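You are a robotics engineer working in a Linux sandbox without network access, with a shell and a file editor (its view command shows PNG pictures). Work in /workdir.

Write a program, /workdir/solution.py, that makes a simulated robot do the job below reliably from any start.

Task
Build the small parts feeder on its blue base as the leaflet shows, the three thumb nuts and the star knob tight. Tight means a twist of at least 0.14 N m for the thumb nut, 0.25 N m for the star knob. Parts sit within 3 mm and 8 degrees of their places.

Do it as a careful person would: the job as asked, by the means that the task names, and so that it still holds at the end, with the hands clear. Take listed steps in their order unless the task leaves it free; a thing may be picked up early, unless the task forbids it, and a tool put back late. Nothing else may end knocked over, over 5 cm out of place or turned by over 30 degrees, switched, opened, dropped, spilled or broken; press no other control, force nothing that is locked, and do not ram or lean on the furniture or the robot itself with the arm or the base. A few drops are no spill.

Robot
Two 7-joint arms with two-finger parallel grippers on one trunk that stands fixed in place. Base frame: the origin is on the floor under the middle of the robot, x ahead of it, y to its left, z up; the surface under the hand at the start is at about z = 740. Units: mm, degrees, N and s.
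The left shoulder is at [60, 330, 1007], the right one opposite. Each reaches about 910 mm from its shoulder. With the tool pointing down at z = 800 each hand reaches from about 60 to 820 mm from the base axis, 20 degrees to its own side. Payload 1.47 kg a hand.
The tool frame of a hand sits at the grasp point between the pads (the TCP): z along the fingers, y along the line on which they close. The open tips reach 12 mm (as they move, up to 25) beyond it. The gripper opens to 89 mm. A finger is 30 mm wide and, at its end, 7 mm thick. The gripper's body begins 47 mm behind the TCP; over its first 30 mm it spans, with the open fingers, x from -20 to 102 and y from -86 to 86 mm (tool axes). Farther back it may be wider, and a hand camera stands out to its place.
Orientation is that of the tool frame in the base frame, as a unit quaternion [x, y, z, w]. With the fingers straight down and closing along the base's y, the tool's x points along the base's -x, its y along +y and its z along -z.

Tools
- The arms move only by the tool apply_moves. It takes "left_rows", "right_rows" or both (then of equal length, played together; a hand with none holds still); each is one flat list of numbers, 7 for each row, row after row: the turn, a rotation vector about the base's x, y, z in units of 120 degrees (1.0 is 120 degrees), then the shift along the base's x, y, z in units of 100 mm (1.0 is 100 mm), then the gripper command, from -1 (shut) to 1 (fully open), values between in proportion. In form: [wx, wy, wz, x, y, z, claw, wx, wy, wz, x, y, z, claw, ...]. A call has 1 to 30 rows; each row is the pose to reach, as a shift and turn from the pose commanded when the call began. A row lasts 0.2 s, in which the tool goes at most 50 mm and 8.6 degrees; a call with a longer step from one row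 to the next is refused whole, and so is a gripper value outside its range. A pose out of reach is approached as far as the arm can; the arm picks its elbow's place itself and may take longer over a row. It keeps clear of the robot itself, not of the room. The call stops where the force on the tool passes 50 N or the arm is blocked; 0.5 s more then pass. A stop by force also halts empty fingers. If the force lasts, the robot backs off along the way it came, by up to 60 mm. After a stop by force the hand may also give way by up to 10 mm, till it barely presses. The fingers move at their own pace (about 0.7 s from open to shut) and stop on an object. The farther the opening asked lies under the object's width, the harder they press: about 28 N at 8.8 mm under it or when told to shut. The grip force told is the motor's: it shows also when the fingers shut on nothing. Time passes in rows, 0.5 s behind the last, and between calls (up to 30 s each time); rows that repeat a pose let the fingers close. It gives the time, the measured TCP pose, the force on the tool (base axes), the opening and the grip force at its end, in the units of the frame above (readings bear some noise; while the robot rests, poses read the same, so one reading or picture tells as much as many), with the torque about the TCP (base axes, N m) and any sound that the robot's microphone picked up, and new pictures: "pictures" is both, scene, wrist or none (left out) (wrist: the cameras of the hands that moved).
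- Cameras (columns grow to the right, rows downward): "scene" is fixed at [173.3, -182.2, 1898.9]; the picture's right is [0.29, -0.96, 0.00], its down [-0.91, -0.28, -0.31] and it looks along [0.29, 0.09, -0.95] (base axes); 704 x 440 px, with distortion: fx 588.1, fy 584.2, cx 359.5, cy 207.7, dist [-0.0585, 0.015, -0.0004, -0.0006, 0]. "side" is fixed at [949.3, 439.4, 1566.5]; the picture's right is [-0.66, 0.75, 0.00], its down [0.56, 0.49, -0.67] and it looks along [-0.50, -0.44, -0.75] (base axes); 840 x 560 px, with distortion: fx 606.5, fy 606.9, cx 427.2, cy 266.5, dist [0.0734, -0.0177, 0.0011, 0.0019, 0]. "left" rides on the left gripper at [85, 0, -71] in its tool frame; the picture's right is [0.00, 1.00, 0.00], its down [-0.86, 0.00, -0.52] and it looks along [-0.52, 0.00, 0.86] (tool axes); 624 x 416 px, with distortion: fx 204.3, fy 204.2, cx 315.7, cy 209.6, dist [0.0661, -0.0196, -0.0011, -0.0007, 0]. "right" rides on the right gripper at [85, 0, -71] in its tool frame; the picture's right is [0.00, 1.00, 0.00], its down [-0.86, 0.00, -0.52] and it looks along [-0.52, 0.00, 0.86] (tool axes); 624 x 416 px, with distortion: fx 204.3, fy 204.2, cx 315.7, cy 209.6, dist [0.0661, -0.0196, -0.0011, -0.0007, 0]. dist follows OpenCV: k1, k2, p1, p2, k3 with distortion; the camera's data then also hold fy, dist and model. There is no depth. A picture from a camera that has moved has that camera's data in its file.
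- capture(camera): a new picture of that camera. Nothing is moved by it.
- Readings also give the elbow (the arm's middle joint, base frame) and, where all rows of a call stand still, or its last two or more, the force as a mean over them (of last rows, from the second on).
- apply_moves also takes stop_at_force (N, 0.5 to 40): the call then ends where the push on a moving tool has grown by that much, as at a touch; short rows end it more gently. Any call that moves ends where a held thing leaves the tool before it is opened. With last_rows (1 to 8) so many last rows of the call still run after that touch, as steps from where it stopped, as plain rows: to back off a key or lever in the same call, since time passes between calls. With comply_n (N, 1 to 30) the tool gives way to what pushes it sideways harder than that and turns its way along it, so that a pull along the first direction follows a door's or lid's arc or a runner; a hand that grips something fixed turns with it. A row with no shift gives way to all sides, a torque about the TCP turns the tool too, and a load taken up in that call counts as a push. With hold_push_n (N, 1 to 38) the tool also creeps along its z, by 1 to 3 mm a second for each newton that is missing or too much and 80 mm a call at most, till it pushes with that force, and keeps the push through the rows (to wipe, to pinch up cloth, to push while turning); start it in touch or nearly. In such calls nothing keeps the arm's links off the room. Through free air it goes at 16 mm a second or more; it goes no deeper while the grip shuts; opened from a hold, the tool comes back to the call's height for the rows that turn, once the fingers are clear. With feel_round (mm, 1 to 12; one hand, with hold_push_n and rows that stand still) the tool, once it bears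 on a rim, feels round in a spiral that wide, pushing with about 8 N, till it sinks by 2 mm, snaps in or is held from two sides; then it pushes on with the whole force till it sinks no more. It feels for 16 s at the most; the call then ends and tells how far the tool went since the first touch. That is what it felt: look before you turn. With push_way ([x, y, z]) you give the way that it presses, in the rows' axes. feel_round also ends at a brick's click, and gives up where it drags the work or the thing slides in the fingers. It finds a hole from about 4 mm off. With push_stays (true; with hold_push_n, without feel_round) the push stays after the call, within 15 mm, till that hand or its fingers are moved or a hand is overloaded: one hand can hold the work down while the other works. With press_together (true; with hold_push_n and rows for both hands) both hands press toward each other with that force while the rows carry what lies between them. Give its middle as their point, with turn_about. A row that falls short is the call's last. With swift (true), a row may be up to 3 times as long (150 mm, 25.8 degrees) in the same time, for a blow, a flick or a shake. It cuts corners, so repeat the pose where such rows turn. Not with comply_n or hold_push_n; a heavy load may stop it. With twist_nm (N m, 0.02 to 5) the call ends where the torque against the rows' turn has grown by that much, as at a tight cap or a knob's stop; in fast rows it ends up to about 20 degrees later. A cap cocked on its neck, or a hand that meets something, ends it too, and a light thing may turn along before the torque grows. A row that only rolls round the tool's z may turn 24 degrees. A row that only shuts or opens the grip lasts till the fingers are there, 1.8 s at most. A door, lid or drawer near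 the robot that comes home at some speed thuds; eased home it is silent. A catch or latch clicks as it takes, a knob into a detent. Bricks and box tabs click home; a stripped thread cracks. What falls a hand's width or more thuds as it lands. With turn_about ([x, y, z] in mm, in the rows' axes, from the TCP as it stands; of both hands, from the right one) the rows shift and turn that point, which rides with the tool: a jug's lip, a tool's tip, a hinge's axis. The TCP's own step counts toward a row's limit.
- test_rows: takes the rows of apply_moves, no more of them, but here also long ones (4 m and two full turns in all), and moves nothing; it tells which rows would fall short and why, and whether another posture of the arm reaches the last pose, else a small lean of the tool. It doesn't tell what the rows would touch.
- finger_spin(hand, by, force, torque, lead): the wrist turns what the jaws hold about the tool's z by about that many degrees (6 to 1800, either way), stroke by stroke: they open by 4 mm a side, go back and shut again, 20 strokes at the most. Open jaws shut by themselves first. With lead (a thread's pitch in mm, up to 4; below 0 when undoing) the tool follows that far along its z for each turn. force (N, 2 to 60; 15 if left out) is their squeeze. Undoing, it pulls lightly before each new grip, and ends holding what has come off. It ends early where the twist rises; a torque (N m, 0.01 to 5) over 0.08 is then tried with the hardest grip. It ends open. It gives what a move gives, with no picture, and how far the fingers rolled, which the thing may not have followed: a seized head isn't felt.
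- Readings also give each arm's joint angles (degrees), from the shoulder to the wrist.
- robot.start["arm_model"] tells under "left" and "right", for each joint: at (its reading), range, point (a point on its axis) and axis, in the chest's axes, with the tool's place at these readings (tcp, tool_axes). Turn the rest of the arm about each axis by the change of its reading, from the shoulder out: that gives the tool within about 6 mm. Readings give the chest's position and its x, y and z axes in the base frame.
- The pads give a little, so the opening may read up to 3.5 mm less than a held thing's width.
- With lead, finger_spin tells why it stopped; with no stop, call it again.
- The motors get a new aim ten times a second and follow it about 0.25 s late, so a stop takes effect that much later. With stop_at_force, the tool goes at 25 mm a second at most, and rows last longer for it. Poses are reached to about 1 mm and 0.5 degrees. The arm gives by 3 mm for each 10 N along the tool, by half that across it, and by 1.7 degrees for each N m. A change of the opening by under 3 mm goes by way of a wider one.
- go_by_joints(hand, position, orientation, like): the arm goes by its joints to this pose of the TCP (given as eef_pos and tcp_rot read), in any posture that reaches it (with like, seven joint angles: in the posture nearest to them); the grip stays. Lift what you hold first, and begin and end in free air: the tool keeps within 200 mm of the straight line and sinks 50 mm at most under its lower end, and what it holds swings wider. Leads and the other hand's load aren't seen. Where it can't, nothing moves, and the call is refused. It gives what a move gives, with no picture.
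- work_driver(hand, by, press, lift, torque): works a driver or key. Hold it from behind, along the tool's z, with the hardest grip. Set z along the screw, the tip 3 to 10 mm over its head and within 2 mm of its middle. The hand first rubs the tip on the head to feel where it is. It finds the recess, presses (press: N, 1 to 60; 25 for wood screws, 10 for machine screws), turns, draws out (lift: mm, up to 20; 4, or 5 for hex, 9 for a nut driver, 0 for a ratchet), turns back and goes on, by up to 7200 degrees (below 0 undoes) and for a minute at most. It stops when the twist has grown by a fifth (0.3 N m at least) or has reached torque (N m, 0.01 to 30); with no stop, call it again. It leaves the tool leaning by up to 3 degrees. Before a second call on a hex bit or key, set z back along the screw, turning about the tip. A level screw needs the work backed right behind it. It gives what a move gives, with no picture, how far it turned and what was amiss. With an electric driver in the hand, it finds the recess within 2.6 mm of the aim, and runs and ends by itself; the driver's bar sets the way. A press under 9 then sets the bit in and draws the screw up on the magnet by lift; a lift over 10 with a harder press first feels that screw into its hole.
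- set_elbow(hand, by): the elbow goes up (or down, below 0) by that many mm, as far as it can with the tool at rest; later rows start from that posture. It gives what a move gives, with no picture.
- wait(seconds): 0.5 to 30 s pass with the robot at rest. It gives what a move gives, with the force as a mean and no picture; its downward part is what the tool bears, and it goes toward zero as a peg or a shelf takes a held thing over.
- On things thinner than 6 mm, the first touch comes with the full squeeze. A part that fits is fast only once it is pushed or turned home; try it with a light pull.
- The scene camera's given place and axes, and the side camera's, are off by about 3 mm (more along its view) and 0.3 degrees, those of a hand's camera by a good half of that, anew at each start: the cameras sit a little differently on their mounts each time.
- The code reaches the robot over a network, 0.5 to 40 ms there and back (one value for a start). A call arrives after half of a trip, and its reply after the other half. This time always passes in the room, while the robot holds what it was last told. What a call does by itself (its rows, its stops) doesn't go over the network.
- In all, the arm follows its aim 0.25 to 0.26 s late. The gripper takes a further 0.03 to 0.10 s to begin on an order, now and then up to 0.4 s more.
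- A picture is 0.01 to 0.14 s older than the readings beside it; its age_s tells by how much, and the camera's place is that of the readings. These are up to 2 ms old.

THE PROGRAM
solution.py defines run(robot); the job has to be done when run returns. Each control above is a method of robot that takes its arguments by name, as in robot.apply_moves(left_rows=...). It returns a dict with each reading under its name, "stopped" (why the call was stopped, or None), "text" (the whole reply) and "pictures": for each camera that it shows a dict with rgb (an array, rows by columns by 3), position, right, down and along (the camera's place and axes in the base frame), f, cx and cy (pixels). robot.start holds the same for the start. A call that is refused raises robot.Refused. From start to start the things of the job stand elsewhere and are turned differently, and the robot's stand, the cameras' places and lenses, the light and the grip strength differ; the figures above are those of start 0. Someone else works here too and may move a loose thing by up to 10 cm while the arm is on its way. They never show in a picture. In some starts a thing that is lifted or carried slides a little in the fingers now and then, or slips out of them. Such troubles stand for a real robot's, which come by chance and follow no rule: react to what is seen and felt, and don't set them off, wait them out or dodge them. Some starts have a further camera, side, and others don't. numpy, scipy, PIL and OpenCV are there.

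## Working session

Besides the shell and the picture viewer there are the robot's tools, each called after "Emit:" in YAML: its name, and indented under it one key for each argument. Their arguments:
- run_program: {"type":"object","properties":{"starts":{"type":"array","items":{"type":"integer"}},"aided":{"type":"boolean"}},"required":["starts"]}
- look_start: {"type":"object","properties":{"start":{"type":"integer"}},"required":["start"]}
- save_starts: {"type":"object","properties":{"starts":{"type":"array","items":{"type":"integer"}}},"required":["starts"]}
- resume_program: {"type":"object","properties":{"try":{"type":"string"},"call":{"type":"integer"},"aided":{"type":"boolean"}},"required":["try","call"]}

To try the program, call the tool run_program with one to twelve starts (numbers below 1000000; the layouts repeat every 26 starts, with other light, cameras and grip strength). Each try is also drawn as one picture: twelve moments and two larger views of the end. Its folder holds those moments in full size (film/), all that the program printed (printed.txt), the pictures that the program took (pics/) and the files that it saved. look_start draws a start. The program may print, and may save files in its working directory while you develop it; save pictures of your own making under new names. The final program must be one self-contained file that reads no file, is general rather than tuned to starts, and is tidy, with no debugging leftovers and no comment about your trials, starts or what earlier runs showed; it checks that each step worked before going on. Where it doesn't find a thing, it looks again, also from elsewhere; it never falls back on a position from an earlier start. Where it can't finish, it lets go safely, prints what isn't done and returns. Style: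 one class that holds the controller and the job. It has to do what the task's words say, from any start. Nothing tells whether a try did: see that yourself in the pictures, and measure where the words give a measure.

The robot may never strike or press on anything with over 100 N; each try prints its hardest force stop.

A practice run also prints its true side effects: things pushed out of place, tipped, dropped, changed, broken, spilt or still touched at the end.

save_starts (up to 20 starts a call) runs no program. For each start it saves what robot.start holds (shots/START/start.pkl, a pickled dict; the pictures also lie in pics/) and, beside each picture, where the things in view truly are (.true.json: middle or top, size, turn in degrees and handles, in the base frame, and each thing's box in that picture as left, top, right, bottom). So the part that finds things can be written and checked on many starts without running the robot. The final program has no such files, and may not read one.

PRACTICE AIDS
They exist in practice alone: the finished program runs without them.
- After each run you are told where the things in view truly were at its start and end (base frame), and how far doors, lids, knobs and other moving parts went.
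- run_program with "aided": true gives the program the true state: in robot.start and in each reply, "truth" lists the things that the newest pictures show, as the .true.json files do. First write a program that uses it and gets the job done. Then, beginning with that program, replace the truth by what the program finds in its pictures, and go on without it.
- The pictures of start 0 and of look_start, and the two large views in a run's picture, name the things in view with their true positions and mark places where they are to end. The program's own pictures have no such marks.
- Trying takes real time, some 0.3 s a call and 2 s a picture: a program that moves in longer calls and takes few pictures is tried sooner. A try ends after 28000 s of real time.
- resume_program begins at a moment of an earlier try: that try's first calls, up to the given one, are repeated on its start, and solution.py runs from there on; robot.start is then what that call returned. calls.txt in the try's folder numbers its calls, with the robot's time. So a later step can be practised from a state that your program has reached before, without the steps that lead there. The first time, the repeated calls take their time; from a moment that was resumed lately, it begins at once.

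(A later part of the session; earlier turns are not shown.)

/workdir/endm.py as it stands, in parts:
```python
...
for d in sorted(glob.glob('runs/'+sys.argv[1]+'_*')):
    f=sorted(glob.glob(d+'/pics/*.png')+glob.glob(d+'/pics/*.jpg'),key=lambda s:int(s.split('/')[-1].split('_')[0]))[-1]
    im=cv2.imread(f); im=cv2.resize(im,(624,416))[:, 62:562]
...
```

Emit:
run_program:
  starts: [105,107,109,113,118,121,126,128]
  aided: false

```text
start 105: the program ran to its end; ended at 1340 s after 874 calls; force stops 0; side effects: none; picture: runs/023_start105/film.png
truly, at the start (base frame, mm): feeder base middle [492.0, -161.0, 757.0], turned 87.0 degrees; magnet coil middle [475.0, 150.0, 773.0], turned 131.0 degrees; spring pack middle [517.0, -35.0, 784.0], turned 32.0 degrees; spring pack middle [430.0, 57.0, 784.0], turned 137.0 degrees; spring pack middle [309.0, -40.0, 792.0], turned 131.0 degrees; drive plate middle [411.0, 306.0, 777.0], turned 136.0 degrees; drive cover middle [676.0, 271.0, 784.0], turned 130.0 degrees; small feeder bowl middle [468.0, -536.0, 762.0], turned -3.0 degrees; centre cone middle [588.0, 42.0, 749.0], turned -104.0 degrees; clamp washer middle [342.0, -305.0, 758.0], turned -90.0 degrees; track wiper middle [637.0, -347.0, 757.0], turned 33.0 degrees; air jet middle [636.0, -420.0, 757.0], turned -41.0 degrees; light gate middle [634.0, -97.0, 757.0], turned -117.0 degrees; thumb nut middle [298.0, -365.0, 747.0], turned 31.0 degrees; thumb nut middle [509.0, -404.0, 747.0], turned -106.0 degrees; thumb nut middle [382.0, 131.0, 747.0], turned 179.0 degrees
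truly, at the end (base frame, mm): feeder base middle [492.0, -161.0, 757.0], turned 87.0 degrees; magnet coil middle [488.0, -160.0, 797.0], turned 87.0 degrees; spring pack middle [434.0, -158.0, 808.0], turned 87.0 degrees; drive plate middle [488.0, -161.0, 871.0], turned 87.0 degrees; drive cover middle [488.0, -159.0, 808.0], turned 58.0 degrees; small feeder bowl middle [493.0, -158.0, 890.0], turned 87.0 degrees; centre cone middle [488.0, -160.0, 881.0], turned -125.0 degrees; clamp washer middle [487.0, -161.0, 891.0], turned -58.0 degrees; track wiper middle [483.0, -247.0, 909.0], turned -93.0 degrees; air jet middle [556.0, -214.0, 909.0], turned -38.0 degrees; light gate middle [558.0, -117.0, 909.0], turned 32.0 degrees; thumb nut middle [507.0, -212.0, 848.0], turned -112.0 degrees; star knob middle [488.0, -161.0, 908.0], turned -94.0 degrees
The thumb nut is tight at 0.168 N m.
The thumb nut is tight at 0.168 N m.
The thumb nut is tight at 0.168 N m.
The star knob is tight at 0.350 N m.

start 107: the program ran to its end; ended at 1095 s after 822 calls; force stops 0; side effects: none; picture: runs/023_start107/film.png
truly, at the start (base frame, mm): feeder base middle [520.0, -13.0, 757.0], turned -93.0 degrees; magnet coil middle [674.0, 256.0, 773.0], turned -81.0 degrees; spring pack middle [696.0, 136.0, 784.0], turned 29.0 degrees; spring pack middle [552.0, 242.0, 784.0], turned 6.0 degrees; spring pack middle [429.0, 118.0, 792.0], turned 24.0 degrees; drive plate middle [410.0, 314.0, 777.0], turned 100.0 degrees; drive cover middle [698.0, 414.0, 784.0], turned -151.0 degrees; small feeder bowl middle [564.0, -414.0, 762.0], turned 15.0 degrees; centre cone middle [577.0, 136.0, 749.0], turned -96.0 degrees; clamp washer middle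 [392.0, -155.0, 758.0], turned -90.0 degrees; track wiper middle [424.0, -236.0, 757.0], turned 10.0 degrees; air jet middle [575.0, -248.0, 757.0], turned 70.0 degrees; light gate middle [669.0, -50.0, 757.0], turned 30.0 degrees; thumb nut middle [343.0, -15.0, 750.0], turned -112.0 degrees; thumb nut middle [350.0, -216.0, 747.0], turned 47.0 degrees; thumb nut middle [648.0, 106.0, 747.0], turned 25.0 degrees
truly, at the end (base frame, mm): feeder base middle [520.0, -13.0, 757.0], turned -93.0 degrees; drive plate middle [523.0, -12.0, 871.0], turned 27.0 degrees; drive cover middle [523.0, -12.0, 808.0], turned 138.0 degrees; small feeder bowl middle [518.0, -16.0, 890.0], turned -93.0 degrees; centre cone middle [577.0, 136.0, 749.0], turned -96.0 degrees; clamp washer middle [392.0, -155.0, 758.0], turned -90.0 degrees; track wiper middle [424.0, -236.0, 757.0], turned 10.0 degrees; air jet middle [575.0, -248.0, 757.0], turned 70.0 degrees; light gate middle [669.0, -50.0, 757.0], turned 30.0 degrees; thumb nut middle [488.0, -54.0, 848.0], turned 78.0 degrees; star knob middle [498.0, 145.0, 755.0], turned -61.0 degrees
The thumb nut is tight at 0.196 N m.
The thumb nut is tight at 0.196 N m.
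The thumb nut is tight at 0.182 N m.
Stopped: the centre cone is not to be found. Not done: centre cone, clamp washer, star knob, light gate, air jet, track wiper.

start 109: the program ran to its end; ended at 1399 s after 970 calls; force stops 0; side effects: none; picture: runs/023_start109/film.png
truly, at the start (base frame, mm): feeder base middle [497.0, -111.0, 757.0], turned -90.0 degrees; magnet coil middle [656.0, 113.0, 773.0], turned -94.0 degrees; spring pack middle [278.0, -1.0, 784.0], turned 73.0 degrees; spring pack middle [698.0, -17.0, 784.0], turned -76.0 degrees; spring pack middle [340.0, -406.0, 756.0], turned -73.0 degrees; drive plate middle [382.0, 296.0, 777.0], turned 104.0 degrees; drive cover middle [595.0, 259.0, 784.0], turned 91.0 degrees; small feeder bowl middle [535.0, -520.0, 762.0], turned -79.0 degrees; centre cone middle [450.0, 63.0, 749.0], turned -86.0 degrees; clamp washer middle [342.0, -305.0, 758.0], turned -90.0 degrees; track wiper middle [423.0, -272.0, 765.0], turned -56.0 degrees; air jet middle [290.0, -194.0, 757.0], turned 178.0 degrees; light gate middle [631.0, -212.0, 757.0], turned -36.0 degrees; thumb nut middle [314.0, -392.0, 747.0], turned -98.0 degrees; thumb nut middle [543.0, 14.0, 747.0], turned 4.0 degrees; thumb nut middle [370.0, -39.0, 755.0], turned 62.0 degrees
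truly, at the end (base frame, mm): feeder base middle [497.0, -111.0, 757.0], turned -90.0 degrees; magnet coil middle [500.0, -111.0, 797.0], turned -90.0 degrees; spring pack middle [474.0, -64.0, 808.0], turned 29.0 degrees; spring pack middle [554.0, -111.0, 808.0], turned -90.0 degrees; spring pack middle [473.0, -157.0, 808.0], turned 150.0 degrees; drive plate middle [500.0, -111.0, 871.0], turned 30.0 degrees; drive cover middle [501.0, -111.0, 808.0], turned 67.0 degrees; small feeder bowl middle [495.0, -114.0, 890.0], turned -91.0 degrees; centre cone middle [500.0, -110.0, 881.0], turned -123.0 degrees; clamp washer middle [501.0, -110.0, 891.0], turned -38.0 degrees; track wiper middle [501.0, -24.0, 909.0], turned 90.0 degrees; air jet middle [430.0, -60.0, 909.0], turned 145.0 degrees; light gate middle [432.0, -157.0, 909.0], turned -146.0 degrees; thumb nut middle [467.0, -154.0, 848.0], turned 2.0 degrees; thumb nut middle [554.0, -117.0, 848.0], turned -47.0 degrees; thumb nut middle [479.0, -61.0, 848.0], turned 39.0 degrees
The thumb nut is tight at 0.168 N m.
The thumb nut is tight at 0.182 N m.
The thumb nut is tight at 0.182 N m.
The star knob is tight at 0.350 N m.

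start 113: the program ran to its end; ended at 1393 s after 943 calls; force stops 0; side effects: none; picture: runs/023_start113/film.png
truly, at the start (base frame, mm): feeder base middle [465.0, -72.0, 757.0], turned -89.0 degrees; magnet coil middle [370.0, 148.0, 773.0], turned 91.0 degrees; spring pack middle [594.0, 61.0, 784.0], turned -16.0 degrees; spring pack middle [465.0, 146.0, 784.0], turned 143.0 degrees; spring pack middle [254.0, -32.0, 792.0], turned -104.0 degrees; drive plate middle [329.0, 309.0, 777.0], turned -113.0 degrees; drive cover middle [652.0, 262.0, 784.0], turned -147.0 degrees; small feeder bowl middle [522.0, -447.0, 762.0], turned -124.0 degrees; centre cone middle [469.0, 70.0, 749.0], turned -110.0 degrees; clamp washer middle [292.0, -255.0, 758.0], turned -90.0 degrees; track wiper middle [300.0, -369.0, 757.0], turned -59.0 degrees; air jet middle [455.0, -220.0, 765.0], turned -81.0 degrees; light gate middle [597.0, -125.0, 757.0], turned 54.0 degrees; thumb nut middle [241.0, 137.0, 747.0], turned 20.0 degrees; thumb nut middle [586.0, -72.0, 747.0], turned 79.0 degrees; thumb nut middle [355.0, -77.0, 748.0], turned -134.0 degrees
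truly, at the end (base frame, mm): feeder base middle [465.0, -72.0, 757.0], turned -89.0 degrees; drive plate middle [469.0, -72.0, 871.0], turned -89.0 degrees; drive cover middle [469.0, -73.0, 808.0], turned -163.0 degrees; small feeder bowl middle [464.0, -76.0, 890.0], turned -89.0 degrees; centre cone middle [470.0, -72.0, 881.0], turned -161.0 degrees; clamp washer middle [468.0, -73.0, 891.0], turned -66.0 degrees; track wiper middle [468.0, 14.0, 909.0], turned 91.0 degrees; air jet middle [397.0, -23.0, 909.0], turned 145.0 degrees; light gate middle [402.0, -120.0, 909.0], turned -144.0 degrees; thumb nut middle [447.0, -22.0, 848.0], turned -31.0 degrees; thumb nut middle [437.0, -116.0, 848.0], turned 84.0 degrees; star knob middle [469.0, -72.0, 908.0], turned -150.0 degrees
The thumb nut is tight at 0.196 N m.
The thumb nut is tight at 0.196 N m.
The thumb nut is tight at 0.196 N m.
The drive cover slipped out of the fingers.
The star knob is tight at 0.350 N m.

start 118: the program ran to its end; ended at 1443 s after 990 calls; force stops 0; side effects: none; picture: runs/023_start118/film.png
truly, at the start (base frame, mm): feeder base middle [457.0, -30.0, 757.0], turned -90.0 degrees; magnet coil middle [596.0, -15.0, 773.0], turned 26.0 degrees; spring pack middle [422.0, 184.0, 784.0], turned -32.0 degrees; spring pack middle [321.0, -145.0, 761.0], turned 106.0 degrees; spring pack middle [451.0, -124.0, 776.0], turned -3.0 degrees; drive plate middle [314.0, 451.0, 777.0], turned 179.0 degrees; drive cover middle [587.0, 315.0, 784.0], turned 51.0 degrees; small feeder bowl middle [543.0, -387.0, 762.0], turned 151.0 degrees; centre cone middle [593.0, 117.0, 749.0], turned 142.0 degrees; clamp washer middle [292.0, -205.0, 758.0],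 turned -90.0 degrees; track wiper middle [324.0, -318.0, 757.0], turned -53.0 degrees; air jet middle [218.0, -78.0, 749.0], turned -86.0 degrees; light gate middle [594.0, -129.0, 753.0], turned -173.0 degrees; thumb nut middle [312.0, -15.0, 755.0], turned 51.0 degrees; thumb nut middle [328.0, 109.0, 755.0], turned -83.0 degrees; thumb nut middle [227.0, -12.0, 747.0], turned 135.0 degrees
truly, at the end (base frame, mm): feeder base middle [457.0, -30.0, 757.0], turned -90.0 degrees; magnet coil middle [460.0, -30.0, 797.0], turned 90.0 degrees; spring pack middle [514.0, -30.0, 808.0], turned -90.0 degrees; spring pack middle [433.0, -76.0, 808.0], turned 149.0 degrees; spring pack middle [434.0, 17.0, 808.0], turned 29.0 degrees; drive plate middle [460.0, -30.0, 871.0], turned 150.0 degrees; drive cover middle [459.0, -29.0, 808.0], turned 23.0 degrees; small feeder bowl middle [455.0, -34.0, 890.0], turned -92.0 degrees; centre cone middle [461.0, -30.0, 881.0], turned 84.0 degrees; clamp washer middle [460.0, -30.0, 891.0], turned -67.0 degrees; track wiper middle [463.0, 56.0, 909.0], turned 89.0 degrees; air jet middle [391.0, 21.0, 909.0], turned 144.0 degrees; light gate middle [391.0, -76.0, 909.0], turned -147.0 degrees; thumb nut middle [514.0, -37.0, 848.0], turned 42.0 degrees; thumb nut middle [439.0, 20.0, 848.0], turned -144.0 degrees; thumb nut middle [427.0, -73.0, 848.0], turned 149.0 degrees
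The drive plate slipped out of the fingers.
The thumb nut is tight at 0.182 N m.
The thumb nut is tight at 0.182 N m.
The thumb nut is tight at 0.182 N m.
The star knob is tight at 0.350 N m.

start 121: the program ran to its end; ended at 1777 s after 1457 calls; force stops 1, the hardest at 84 N; side effects: none; picture: runs/023_start121/film.png
truly, at the start (base frame, mm): feeder base middle [465.0, -91.0, 757.0], turned -92.0 degrees; magnet coil middle [562.0, 86.0, 773.0], turned -29.0 degrees; spring pack middle [217.0, 7.0, 751.0], turned 19.0 degrees; spring pack middle [226.0, -223.0, 784.0], turned -60.0 degrees; spring pack middle [271.0, 178.0, 784.0], turned -128.0 degrees; drive plate middle [305.0, 331.0, 777.0], turned 110.0 degrees; drive cover middle [569.0, 283.0, 784.0], turned 161.0 degrees; small feeder bowl middle [571.0, -448.0, 762.0], turned 1.0 degrees; centre cone middle [454.0, 77.0, 749.0], turned -78.0 degrees; clamp washer middle [292.0, -255.0, 758.0], turned -90.0 degrees; track wiper middle [356.0, -192.0, 760.0], turned -96.0 degrees; air jet middle [419.0, -254.0, 765.0], turned 52.0 degrees; light gate middle [520.0, -299.0, 753.0], turned 171.0 degrees; thumb nut middle [303.0, -303.0, 750.0], turned -179.0 degrees; thumb nut middle [291.0, -134.0, 755.0], turned 85.0 degrees; thumb nut middle [225.0, 115.0, 747.0], turned 155.0 degrees
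truly, at the end (base frame, mm): feeder base middle [465.0, -91.0, 757.0], turned -92.0 degrees; magnet coil middle [468.0, -92.0, 797.0], turned -92.0 degrees; spring pack middle [443.0, -43.0, 809.0], turned 28.0 degrees; spring pack middle [569.0, 44.0, 784.0], turned 92.0 degrees; spring pack middle [439.0, -137.0, 808.0], turned 148.0 degrees; drive plate middle [648.0, 47.0, 809.0], turned -142.0 degrees; drive cover middle [569.0, 283.0, 784.0], turned 161.0 degrees; small feeder bowl middle [573.0, -449.0, 762.0], turned 0.0 degrees; centre cone middle [454.0, 77.0, 749.0], turned -78.0 degrees; clamp washer middle [292.0, -255.0, 758.0], turned -90.0 degrees; track wiper middle [356.0, -192.0, 760.0], turned -96.0 degrees; air jet middle [419.0, -254.0, 765.0], turned 52.0 degrees; light gate middle [631.0, 124.0, 761.0], turned -85.0 degrees; thumb nut middle [303.0, -303.0, 750.0], turned -179.0 degrees; thumb nut middle [590.0, 52.0, 818.0], turned -59.0 degrees; thumb nut middle [225.0, 115.0, 747.0], turned 155.0 degrees
The spring pack slipped out of the fingers.
The spring pack slipped out of the fingers.
The thumb nut is tight at 0.182 N m.
The thumb nut does not sit in its place.
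Stopped: the spring pack is not to be found. Not done: spring pack, drive plate, thumb nut, thumb nut, thumb nut, drive cover, feeder bowl, centre cone, clamp washer, star knob, light gate, air jet, track wiper.

start 126: the program ran to its end; ended at 1520 s after 1022 calls; force stops 0; side effects: none; picture: runs/023_start126/film.png
truly, at the start (base frame, mm): feeder base middle [557.0, -80.0, 757.0], turned -90.0 degrees; magnet coil middle [653.0, 94.0, 773.0], turned 78.0 degrees; spring pack middle [698.0, 21.0, 784.0], turned 118.0 degrees; spring pack middle [494.0, 86.0, 751.0], turned 103.0 degrees; spring pack middle [728.0, 150.0, 784.0], turned 42.0 degrees; drive plate middle [448.0, 355.0, 777.0], turned 36.0 degrees; drive cover middle [709.0, 304.0, 784.0], turned 47.0 degrees; small feeder bowl middle [564.0, -503.0, 762.0], turned -52.0 degrees; centre cone middle [519.0, 57.0, 749.0], turned -85.0 degrees; clamp washer middle [392.0, -255.0, 758.0], turned -90.0 degrees; track wiper middle [357.0, -166.0, 765.0], turned 113.0 degrees; air jet middle [681.0, -56.0, 757.0], turned -83.0 degrees; light gate middle [527.0, -210.0, 757.0], turned 71.0 degrees; thumb nut middle [464.0, -13.0, 748.0], turned -2.0 degrees; thumb nut middle [389.0, -435.0, 747.0], turned 9.0 degrees; thumb nut middle [476.0, -245.0, 755.0], turned 74.0 degrees
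truly, at the end (base frame, mm): feeder base middle [557.0, -80.0, 757.0], turned -90.0 degrees; spring pack middle [614.0, -80.0, 808.0], turned -91.0 degrees; spring pack middle [534.0, -33.0, 808.0], turned 29.0 degrees; drive plate middle [561.0, -80.0, 871.0], turned 30.0 degrees; drive cover middle [560.0, -80.0, 808.0], turned -8.0 degrees; small feeder bowl middle [555.0, -83.0, 890.0], turned -90.0 degrees; centre cone middle [561.0, -79.0, 881.0], turned -127.0 degrees; clamp washer middle [561.0, -80.0, 891.0], turned -110.0 degrees; track wiper middle [560.0, 6.0, 909.0], turned 91.0 degrees; air jet middle [489.0, -30.0, 909.0], turned 145.0 degrees; light gate middle [493.0, -127.0, 909.0], turned -145.0 degrees; thumb nut middle [527.0, -123.0, 848.0], turned -44.0 degrees; thumb nut middle [539.0, -30.0, 848.0], turned 70.0 degrees; star knob middle [561.0, -80.0, 908.0], turned 30.0 degrees
The thumb nut is tight at 0.168 N m.
The thumb nut is tight at 0.168 N m.
The thumb nut is tight at 0.157 N m.
The star knob is tight at 0.350 N m.

start 128: the program ran to its end; ended at 1474 s after 998 calls; force stops 0; side effects: none; picture: runs/023_start128/film.png
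truly, at the start (base frame, mm): feeder base middle [408.0, -65.0, 757.0], turned 3.0 degrees; magnet coil middle [585.0, -160.0, 773.0], turned 171.0 degrees; spring pack middle [260.0, -102.0, 792.0], turned 129.0 degrees; spring pack middle [380.0, -184.0, 751.0], turned 107.0 degrees; spring pack middle [257.0, -185.0, 792.0], turned 10.0 degrees; drive plate middle [324.0, 237.0, 777.0], turned -7.0 degrees; drive cover middle [643.0, 285.0, 784.0], turned 69.0 degrees; small feeder bowl middle [552.0, -472.0, 762.0], turned 158.0 degrees; centre cone middle [447.0, 108.0, 749.0], turned -87.0 degrees; clamp washer middle [292.0, -255.0, 758.0], turned -90.0 degrees; track wiper middle [499.0, -188.0, 757.0], turned -175.0 degrees; air jet middle [497.0, -252.0, 765.0], turned -68.0 degrees; light gate middle [596.0, -231.0, 757.0], turned -16.0 degrees; thumb nut middle [567.0, -86.0, 747.0], turned 37.0 degrees; thumb nut middle [309.0, -354.0, 747.0], turned -4.0 degrees; thumb nut middle [323.0, -305.0, 750.0], turned 1.0 degrees
truly, at the end (base frame, mm): feeder base middle [408.0, -66.0, 757.0], turned 3.0 degrees; magnet coil middle [409.0, -62.0, 797.0], turned -177.0 degrees; spring pack middle [406.0, -8.0, 809.0], turned 2.0 degrees; spring pack middle [456.0, -88.0, 808.0], turned -118.0 degrees; spring pack middle [363.0, -91.0, 809.0], turned 122.0 degrees; drive plate middle [409.0, -62.0, 872.0], turned 2.0 degrees; drive cover middle [407.0, -62.0, 808.0], turned 14.0 degrees; small feeder bowl middle [413.0, -67.0, 890.0], turned 2.0 degrees; centre cone middle [410.0, -63.0, 881.0], turned -106.0 degrees; clamp washer middle [410.0, -62.0, 892.0], turned -35.0 degrees; track wiper middle [324.0, -66.0, 910.0], turned -178.0 degrees;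 air jet middle [363.0, -135.0, 909.0], turned -122.0 degrees; light gate middle [460.0, -128.0, 909.0], turned -53.0 degrees; thumb nut middle [413.0, -8.0, 849.0], turned 12.0 degrees; thumb nut middle [360.0, -86.0, 849.0], turned 108.0 degrees; thumb nut middle [453.0, -93.0, 848.0], turned -88.0 degrees
The thumb nut is tight at 0.168 N m.
The thumb nut slipped out of the fingers.
The thumb nut is tight at 0.157 N m.
The thumb nut is tight at 0.157 N m.
The star knob is tight at 0.350 N m.
```

```bash
cd /workdir; ls runs/023_start107/pics | grep png | sort -n | tail -62 | tr '\n' ' '; cat runs/023_start107/pics/$(ls runs/023_start107/pics | grep json | sort -n | tail -1); cat > pm.py <<'E'
# pm.py RUN first last [cols] [scale]: montage of a run's pictures
import sys,glob,cv2,numpy as np
fs=sorted(glob.glob('runs/'+sys.argv[1]+'/pics/*.png'),key=lambda s:int(s.split('/')[-1].split('_')[0]))
num=lambda f:int(f.split('/')[-1].split('_')[0])
if ',' in sys.argv[2]: fs=[f for f in fs if num(f) in eval(sys.argv[2])]
else: fs=[f for f in fs if int(sys.argv[2])<=num(f)<=int(sys.argv[3])]
cols=int(sys.argv[4]) if len(sys.argv)>4 else 4;k=float(sys.argv[5]) if len(sys.argv)>5 else 0.75
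ims=[]
for f in fs:
    im=cv2.resize(cv2.imread(f),(int(624*k),int(416*k)),interpolation=cv2.INTER_AREA)
    if 'left' in f or 'right' in f: im=im[:int(350*k)]
    else: im=cv2.resize(im,(int(624*k),int(350*k)))
    im=np.ascontiguousarray(im);cv2.putText(im,f.split('/')[-1][:-4],(5,18),0,0.55,(0,0,255),2);ims.append(im)
while len(ims)%cols: ims.append(ims[0]*0)
cv2.imwrite('v/pm.png',np.vstack([np.hstack(ims[i:i+cols]) for i in range(0,len(ims),cols)]))
E
```

```text
597_right.png 606_right.png 609_right.png 612_right.png 615_right.png 625_right.png 628_right.png 679_right.png 682_right.png 686_left.png 690_left.png 693_left.png 703_left.png 706_left.png 714_left.png 717_left.png 722_right.png 725_right.png 729_right.png 742_right.png 745_right.png 753_right.png 756_right.png 759_right.png 762_right.png 765_right.png 768_right.png 771_right.png 775_right.png 778_right.png 782_left.png 785_left.png 788_left.png 791_left.png 793_scene.png 794_side.png 797_right.png 801_right.png 805_right.png 808_right.png 811_right.png 814_right.png 817_right.png 821_left.png 824_left.png 827_left.png 831_left.png 833_scene.png 834_side.png 838_right.png 841_right.png 845_right.png 848_right.png 851_right.png 854_right.png 857_right.png 861_left.png 864_left.png 867_left.png 870_left.png 872_scene.png 873_side.png {"position": [116.8, 737.3, 1560.6], "right": [-0.8301, -0.5576, 0.0], "down": [-0.3937, 0.5862, -0.7081], "along": [0.3948, -0.5878, -0.7061], "f": 736.1, "cx": 427.2, "cy": 266.5, "fy": 736.6, "dist": [0.0734, -0.0177, 0.0011, 0.0019, 0], "model": "radial", "age_s": 0.05}
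```

```bash
cd /workdir && python3 pm.py 023_start107 753,756,759,762,765,797,801,805,838,841,845,833 0 3 1
```

```text
(no output)
```

View /workdir/v/pm.png

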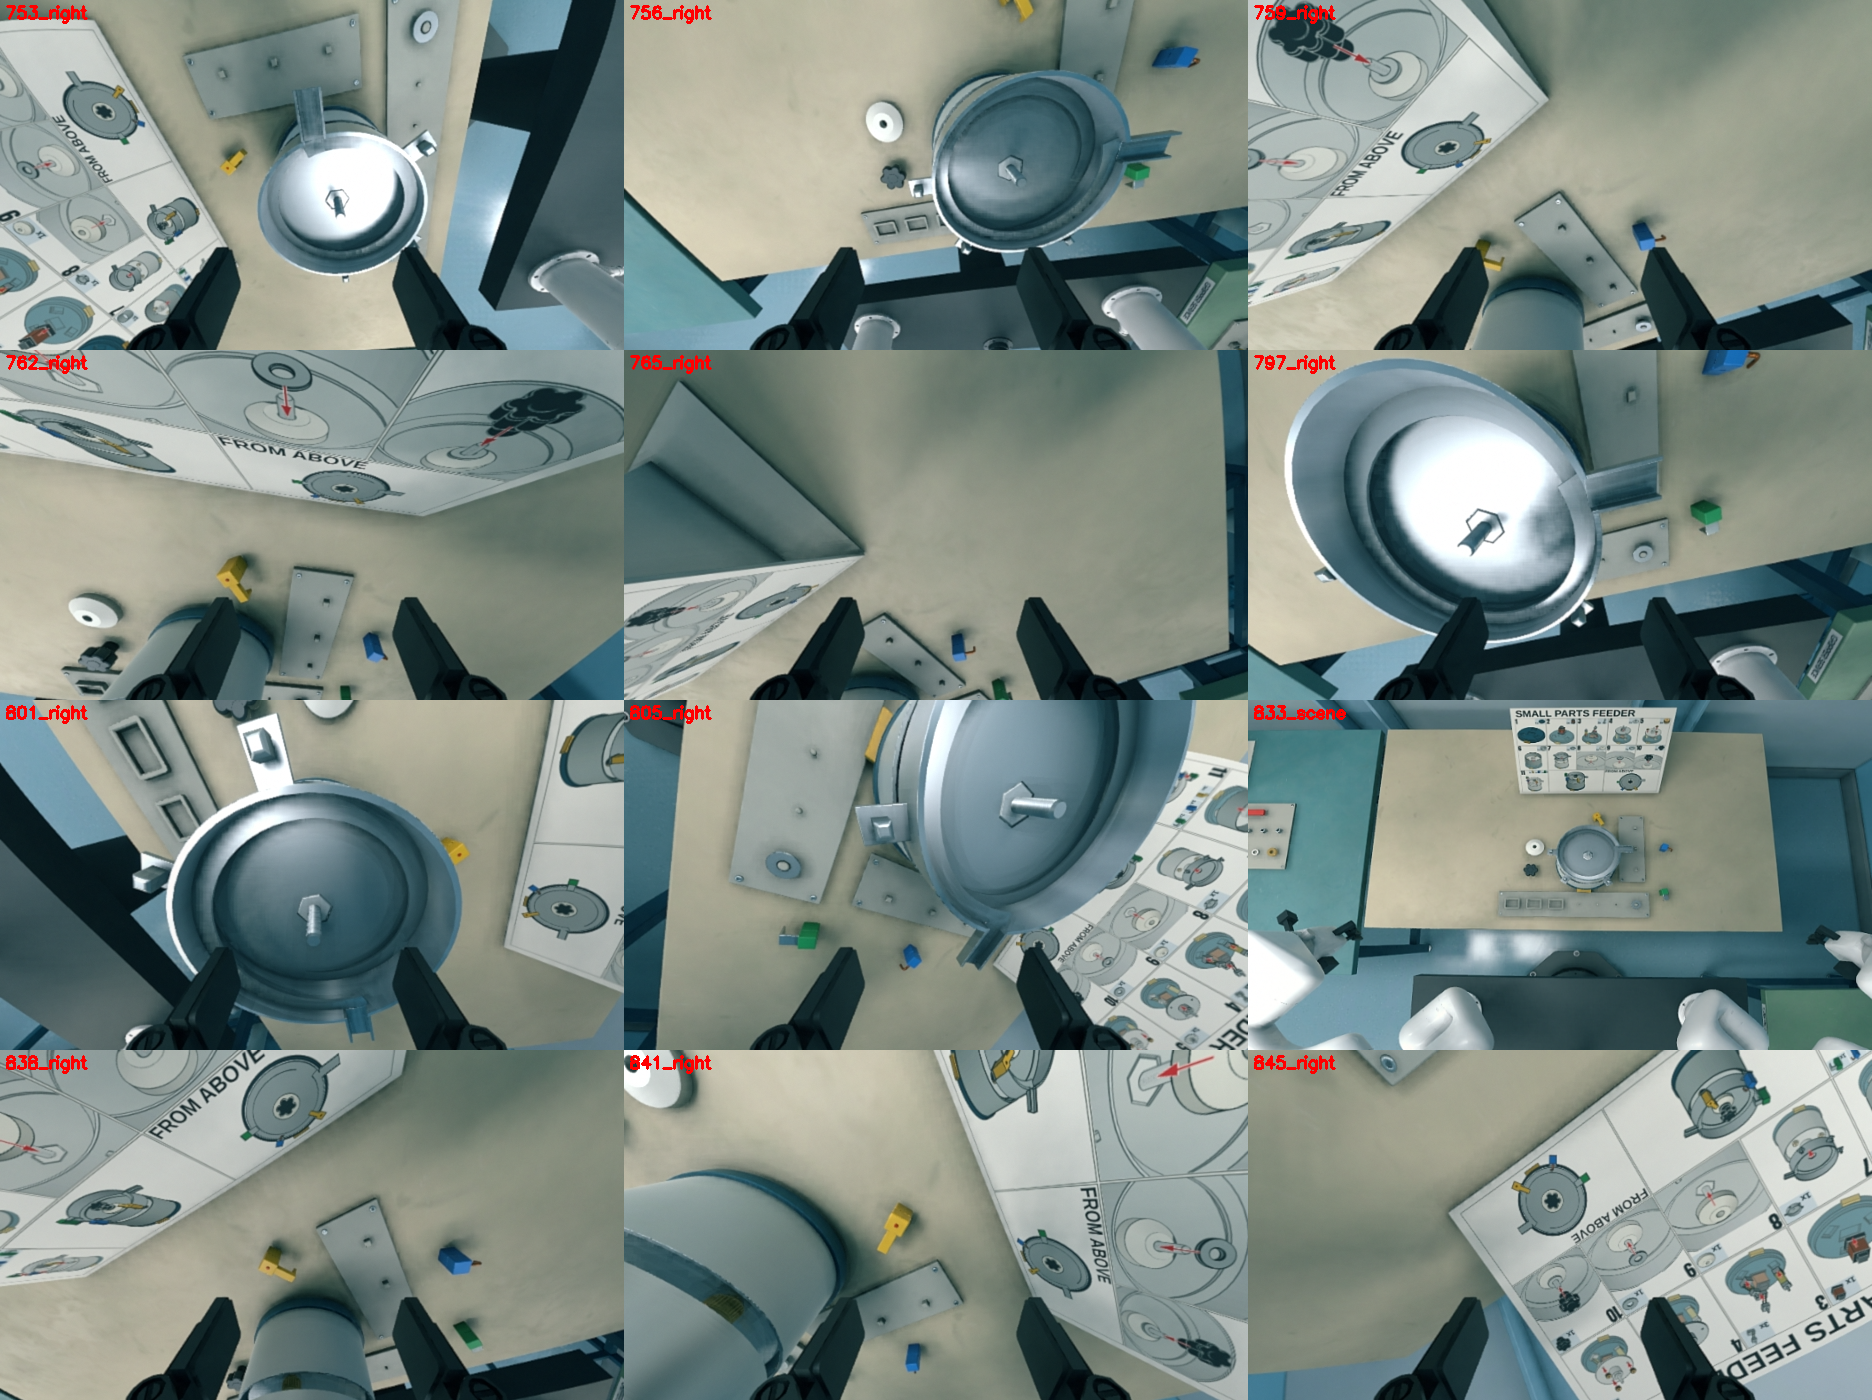

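```bash
cd /workdir && ls runs/023_start121/pics | grep png | sort -n | sed 's/.png//; s/_right/r/; s/_left/l/' | tr '\n' ' '; ls runs/023_start107/pics | grep png | sort -n | sed 's/.png//; s/_right/r/; s/_left/l/' | head -70| tr '\n' ' '
```

```text
000l 000r 000_scene 000_side 005r 008r 013l 016l 019_scene 020_side 025l 028l 032l 035l 042r 045r 049r 052r 056r 059r 063r 066r 071l 074l 078l 081l 084_scene 085_side 089r 092r 096r 101l 104l 108l 111l 114l 118l 128l 132l 144l 148l 151l 154l 158l 161l 164l 168l 171l 174l 180r 183r 186r 192l 195l 200l 211l 215l 228l 231l 238r 241r 244r 263l 266l 269l 272l 275l 279l 284r 287r 292r 296r 308r 319r 322r 325r 333r 336r 348r 351r 355l 358l 362l 365l 377l 380l 384l 387l 390l 393l 396l 399l 402l 406l 419l 430l 433l 436l 444l 447l 454l 466l 469l 472l 475l 478l 485r 488r 491r 499r 503r 513r 516r 521l 524l 527l 530l 540l 543l 594l 597l 600l 603l 607l 610l 614l 618l 623l 627l 630l 638l 641l 647l 653l 657l 669r 673r 677r 680r 683r 686r 689r 692r 696r 699r 709r 720r 724r 727r 730r 734r 737r 741r 746r 749r 752r 755r 758r 762l 765l 768l 771l 773_scene 774_side 777r 780r 783r 786r 789r 792r 795r 799l 802l 805l 808l 810_scene 811_side 814r 817r 820r 823r 826r 829r 832r 835r 838r 841r 845l 848l 851l 854l 856_scene 857_side 860r 863r 866r 869r 872r 875r 878r 881r 884r 887r 890r 893r 896r 900l 903l 906l 909l 912_scene 913_side 916r 919r 922r 925r 928r 931r 934r 938l 941l 944l 947l 949_scene 950_side 953r 956r 959r 962r 965r 968r 971r 975l 978l 981l 984l 986_scene 987_side 990r 993r 996r 999r 1002r 1005r 1010l 1013l 1016l 1019l 1022l 1025l 1028l 1032r 1035r 1038r 1042r 1044_scene 1045_side 1048r 1051r 1054r 1057r 1060r 1063r 1066r 1070l 1073l 1076l 1079l 1081_scene 1082_side 1085r 1088r 1091r 1094r 1098r 1101r 1105r 1114r 1124r 1127r 1131r 1134r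 1137r 1140r 1143r 1147l 1150l 1153l 1156l 1158_scene 1159_side 1162r 1165r 1168r 1171r 1174r 1177r 1180r 1184l 1187l 1190l 1193l 1195_scene 1196_side 1199r 1202r 1205r 1208r 1211r 1214r 1217r 1221l 1224l 1227l 1230l 1232_scene 1233_side 1236r 1239r 1242r 1245r 1248r 1251r 1254r 1257r 1260r 1263r 1267l 1270l 1273l 1276l 1278_scene 1279_side 1282r 1285r 1288r 1291r 1294r 1297r 1300r 1304l 1307l 1310l 1313l 1315_scene 1316_side 1319r 1322r 1325r 1328r 1331r 1334r 1337r 1341l 1344l 1347l 1350l 1352_scene 1353_side 1356r 1359r 1362r 1365r 1368r 1371r 1374r 1377r 1380r 1384r 1387r 1390r 1393r 1396r 1399r 1402r 1405r 1408r 1417r 1426r 1429r 1432r 1435r 1438r 1441r 1445l 1448l 1451l 1454l 1456_scene 1457_side 1460l 1463l 1466l 1469l 1473r 1476r 1479r 1482r 1484_scene 1485_side 1488r 1491r 1494r 1497r 1501l 1504l 1507l 1510l 1512_scene 1513_side 000l 000r 000_scene 000_side 005r 008r 013l 016l 019_scene 020_side 025l 029l 032l 036l 042r 045r 049r 052r 056r 059r 063r 066r 071l 074l 078l 081l 083_scene 084_side 088r 091r 095r 098r 102r 105r 109r 112r 115r 119r 123l 127l 130l 133l 135_scene 136_side 139l 143l 146l 149l 154r 157r 160r 163r 166_scene 167_side 171r 175r 178r 181r 185r 188r 191r 196l 199l 202l 205l 207_scene 208_side 211l 214l 217l 
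```

View /workdir/runs/023_start121/film.png

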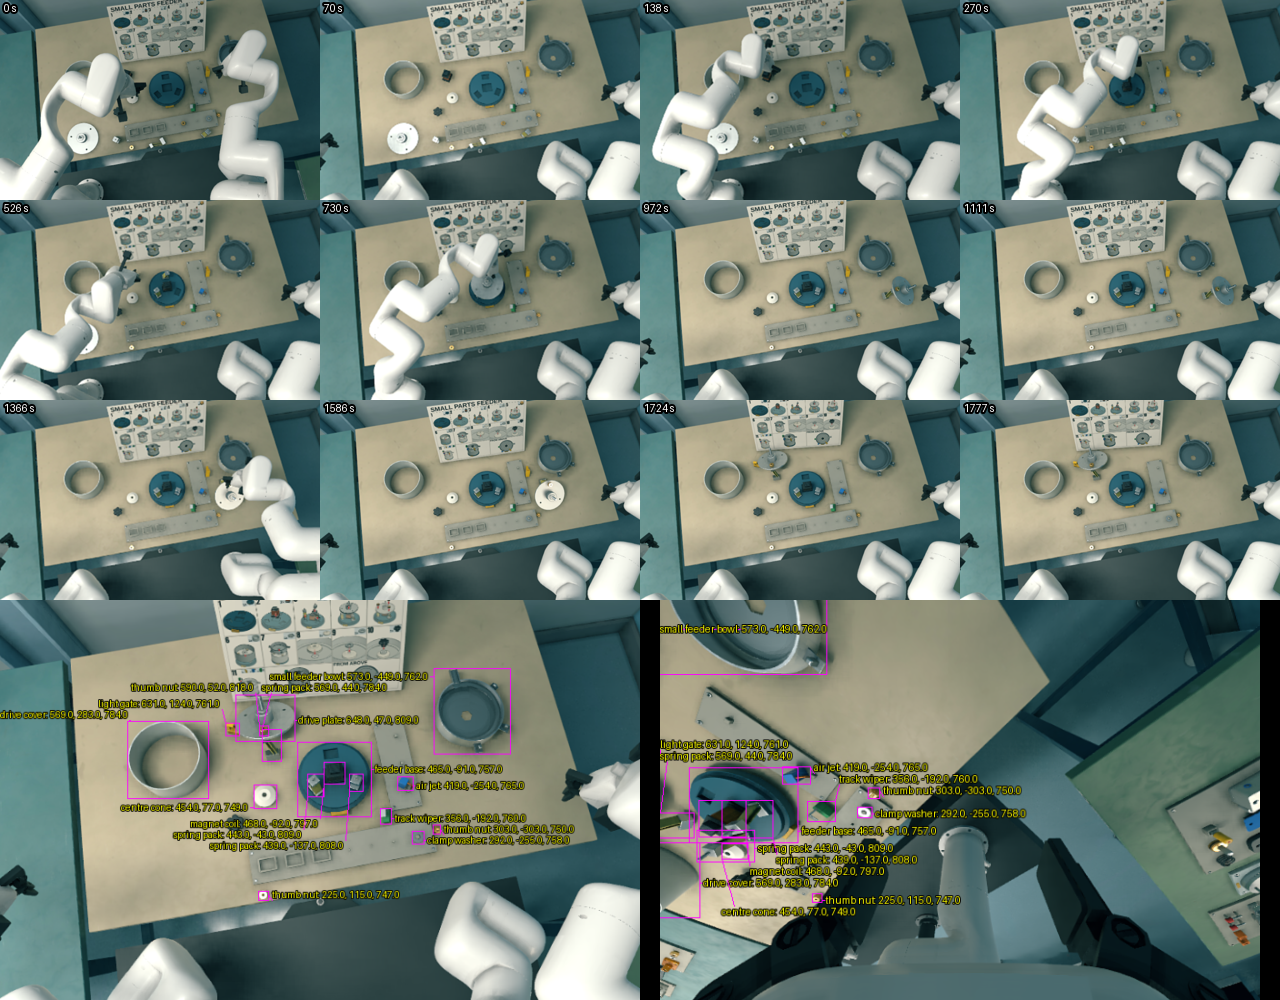

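```bash
cd /workdir && python3 pm.py 023_start121 540,543,594,597,600,603,607,610,614,618,623,627 0 3 1
```

```text
(no output)
```

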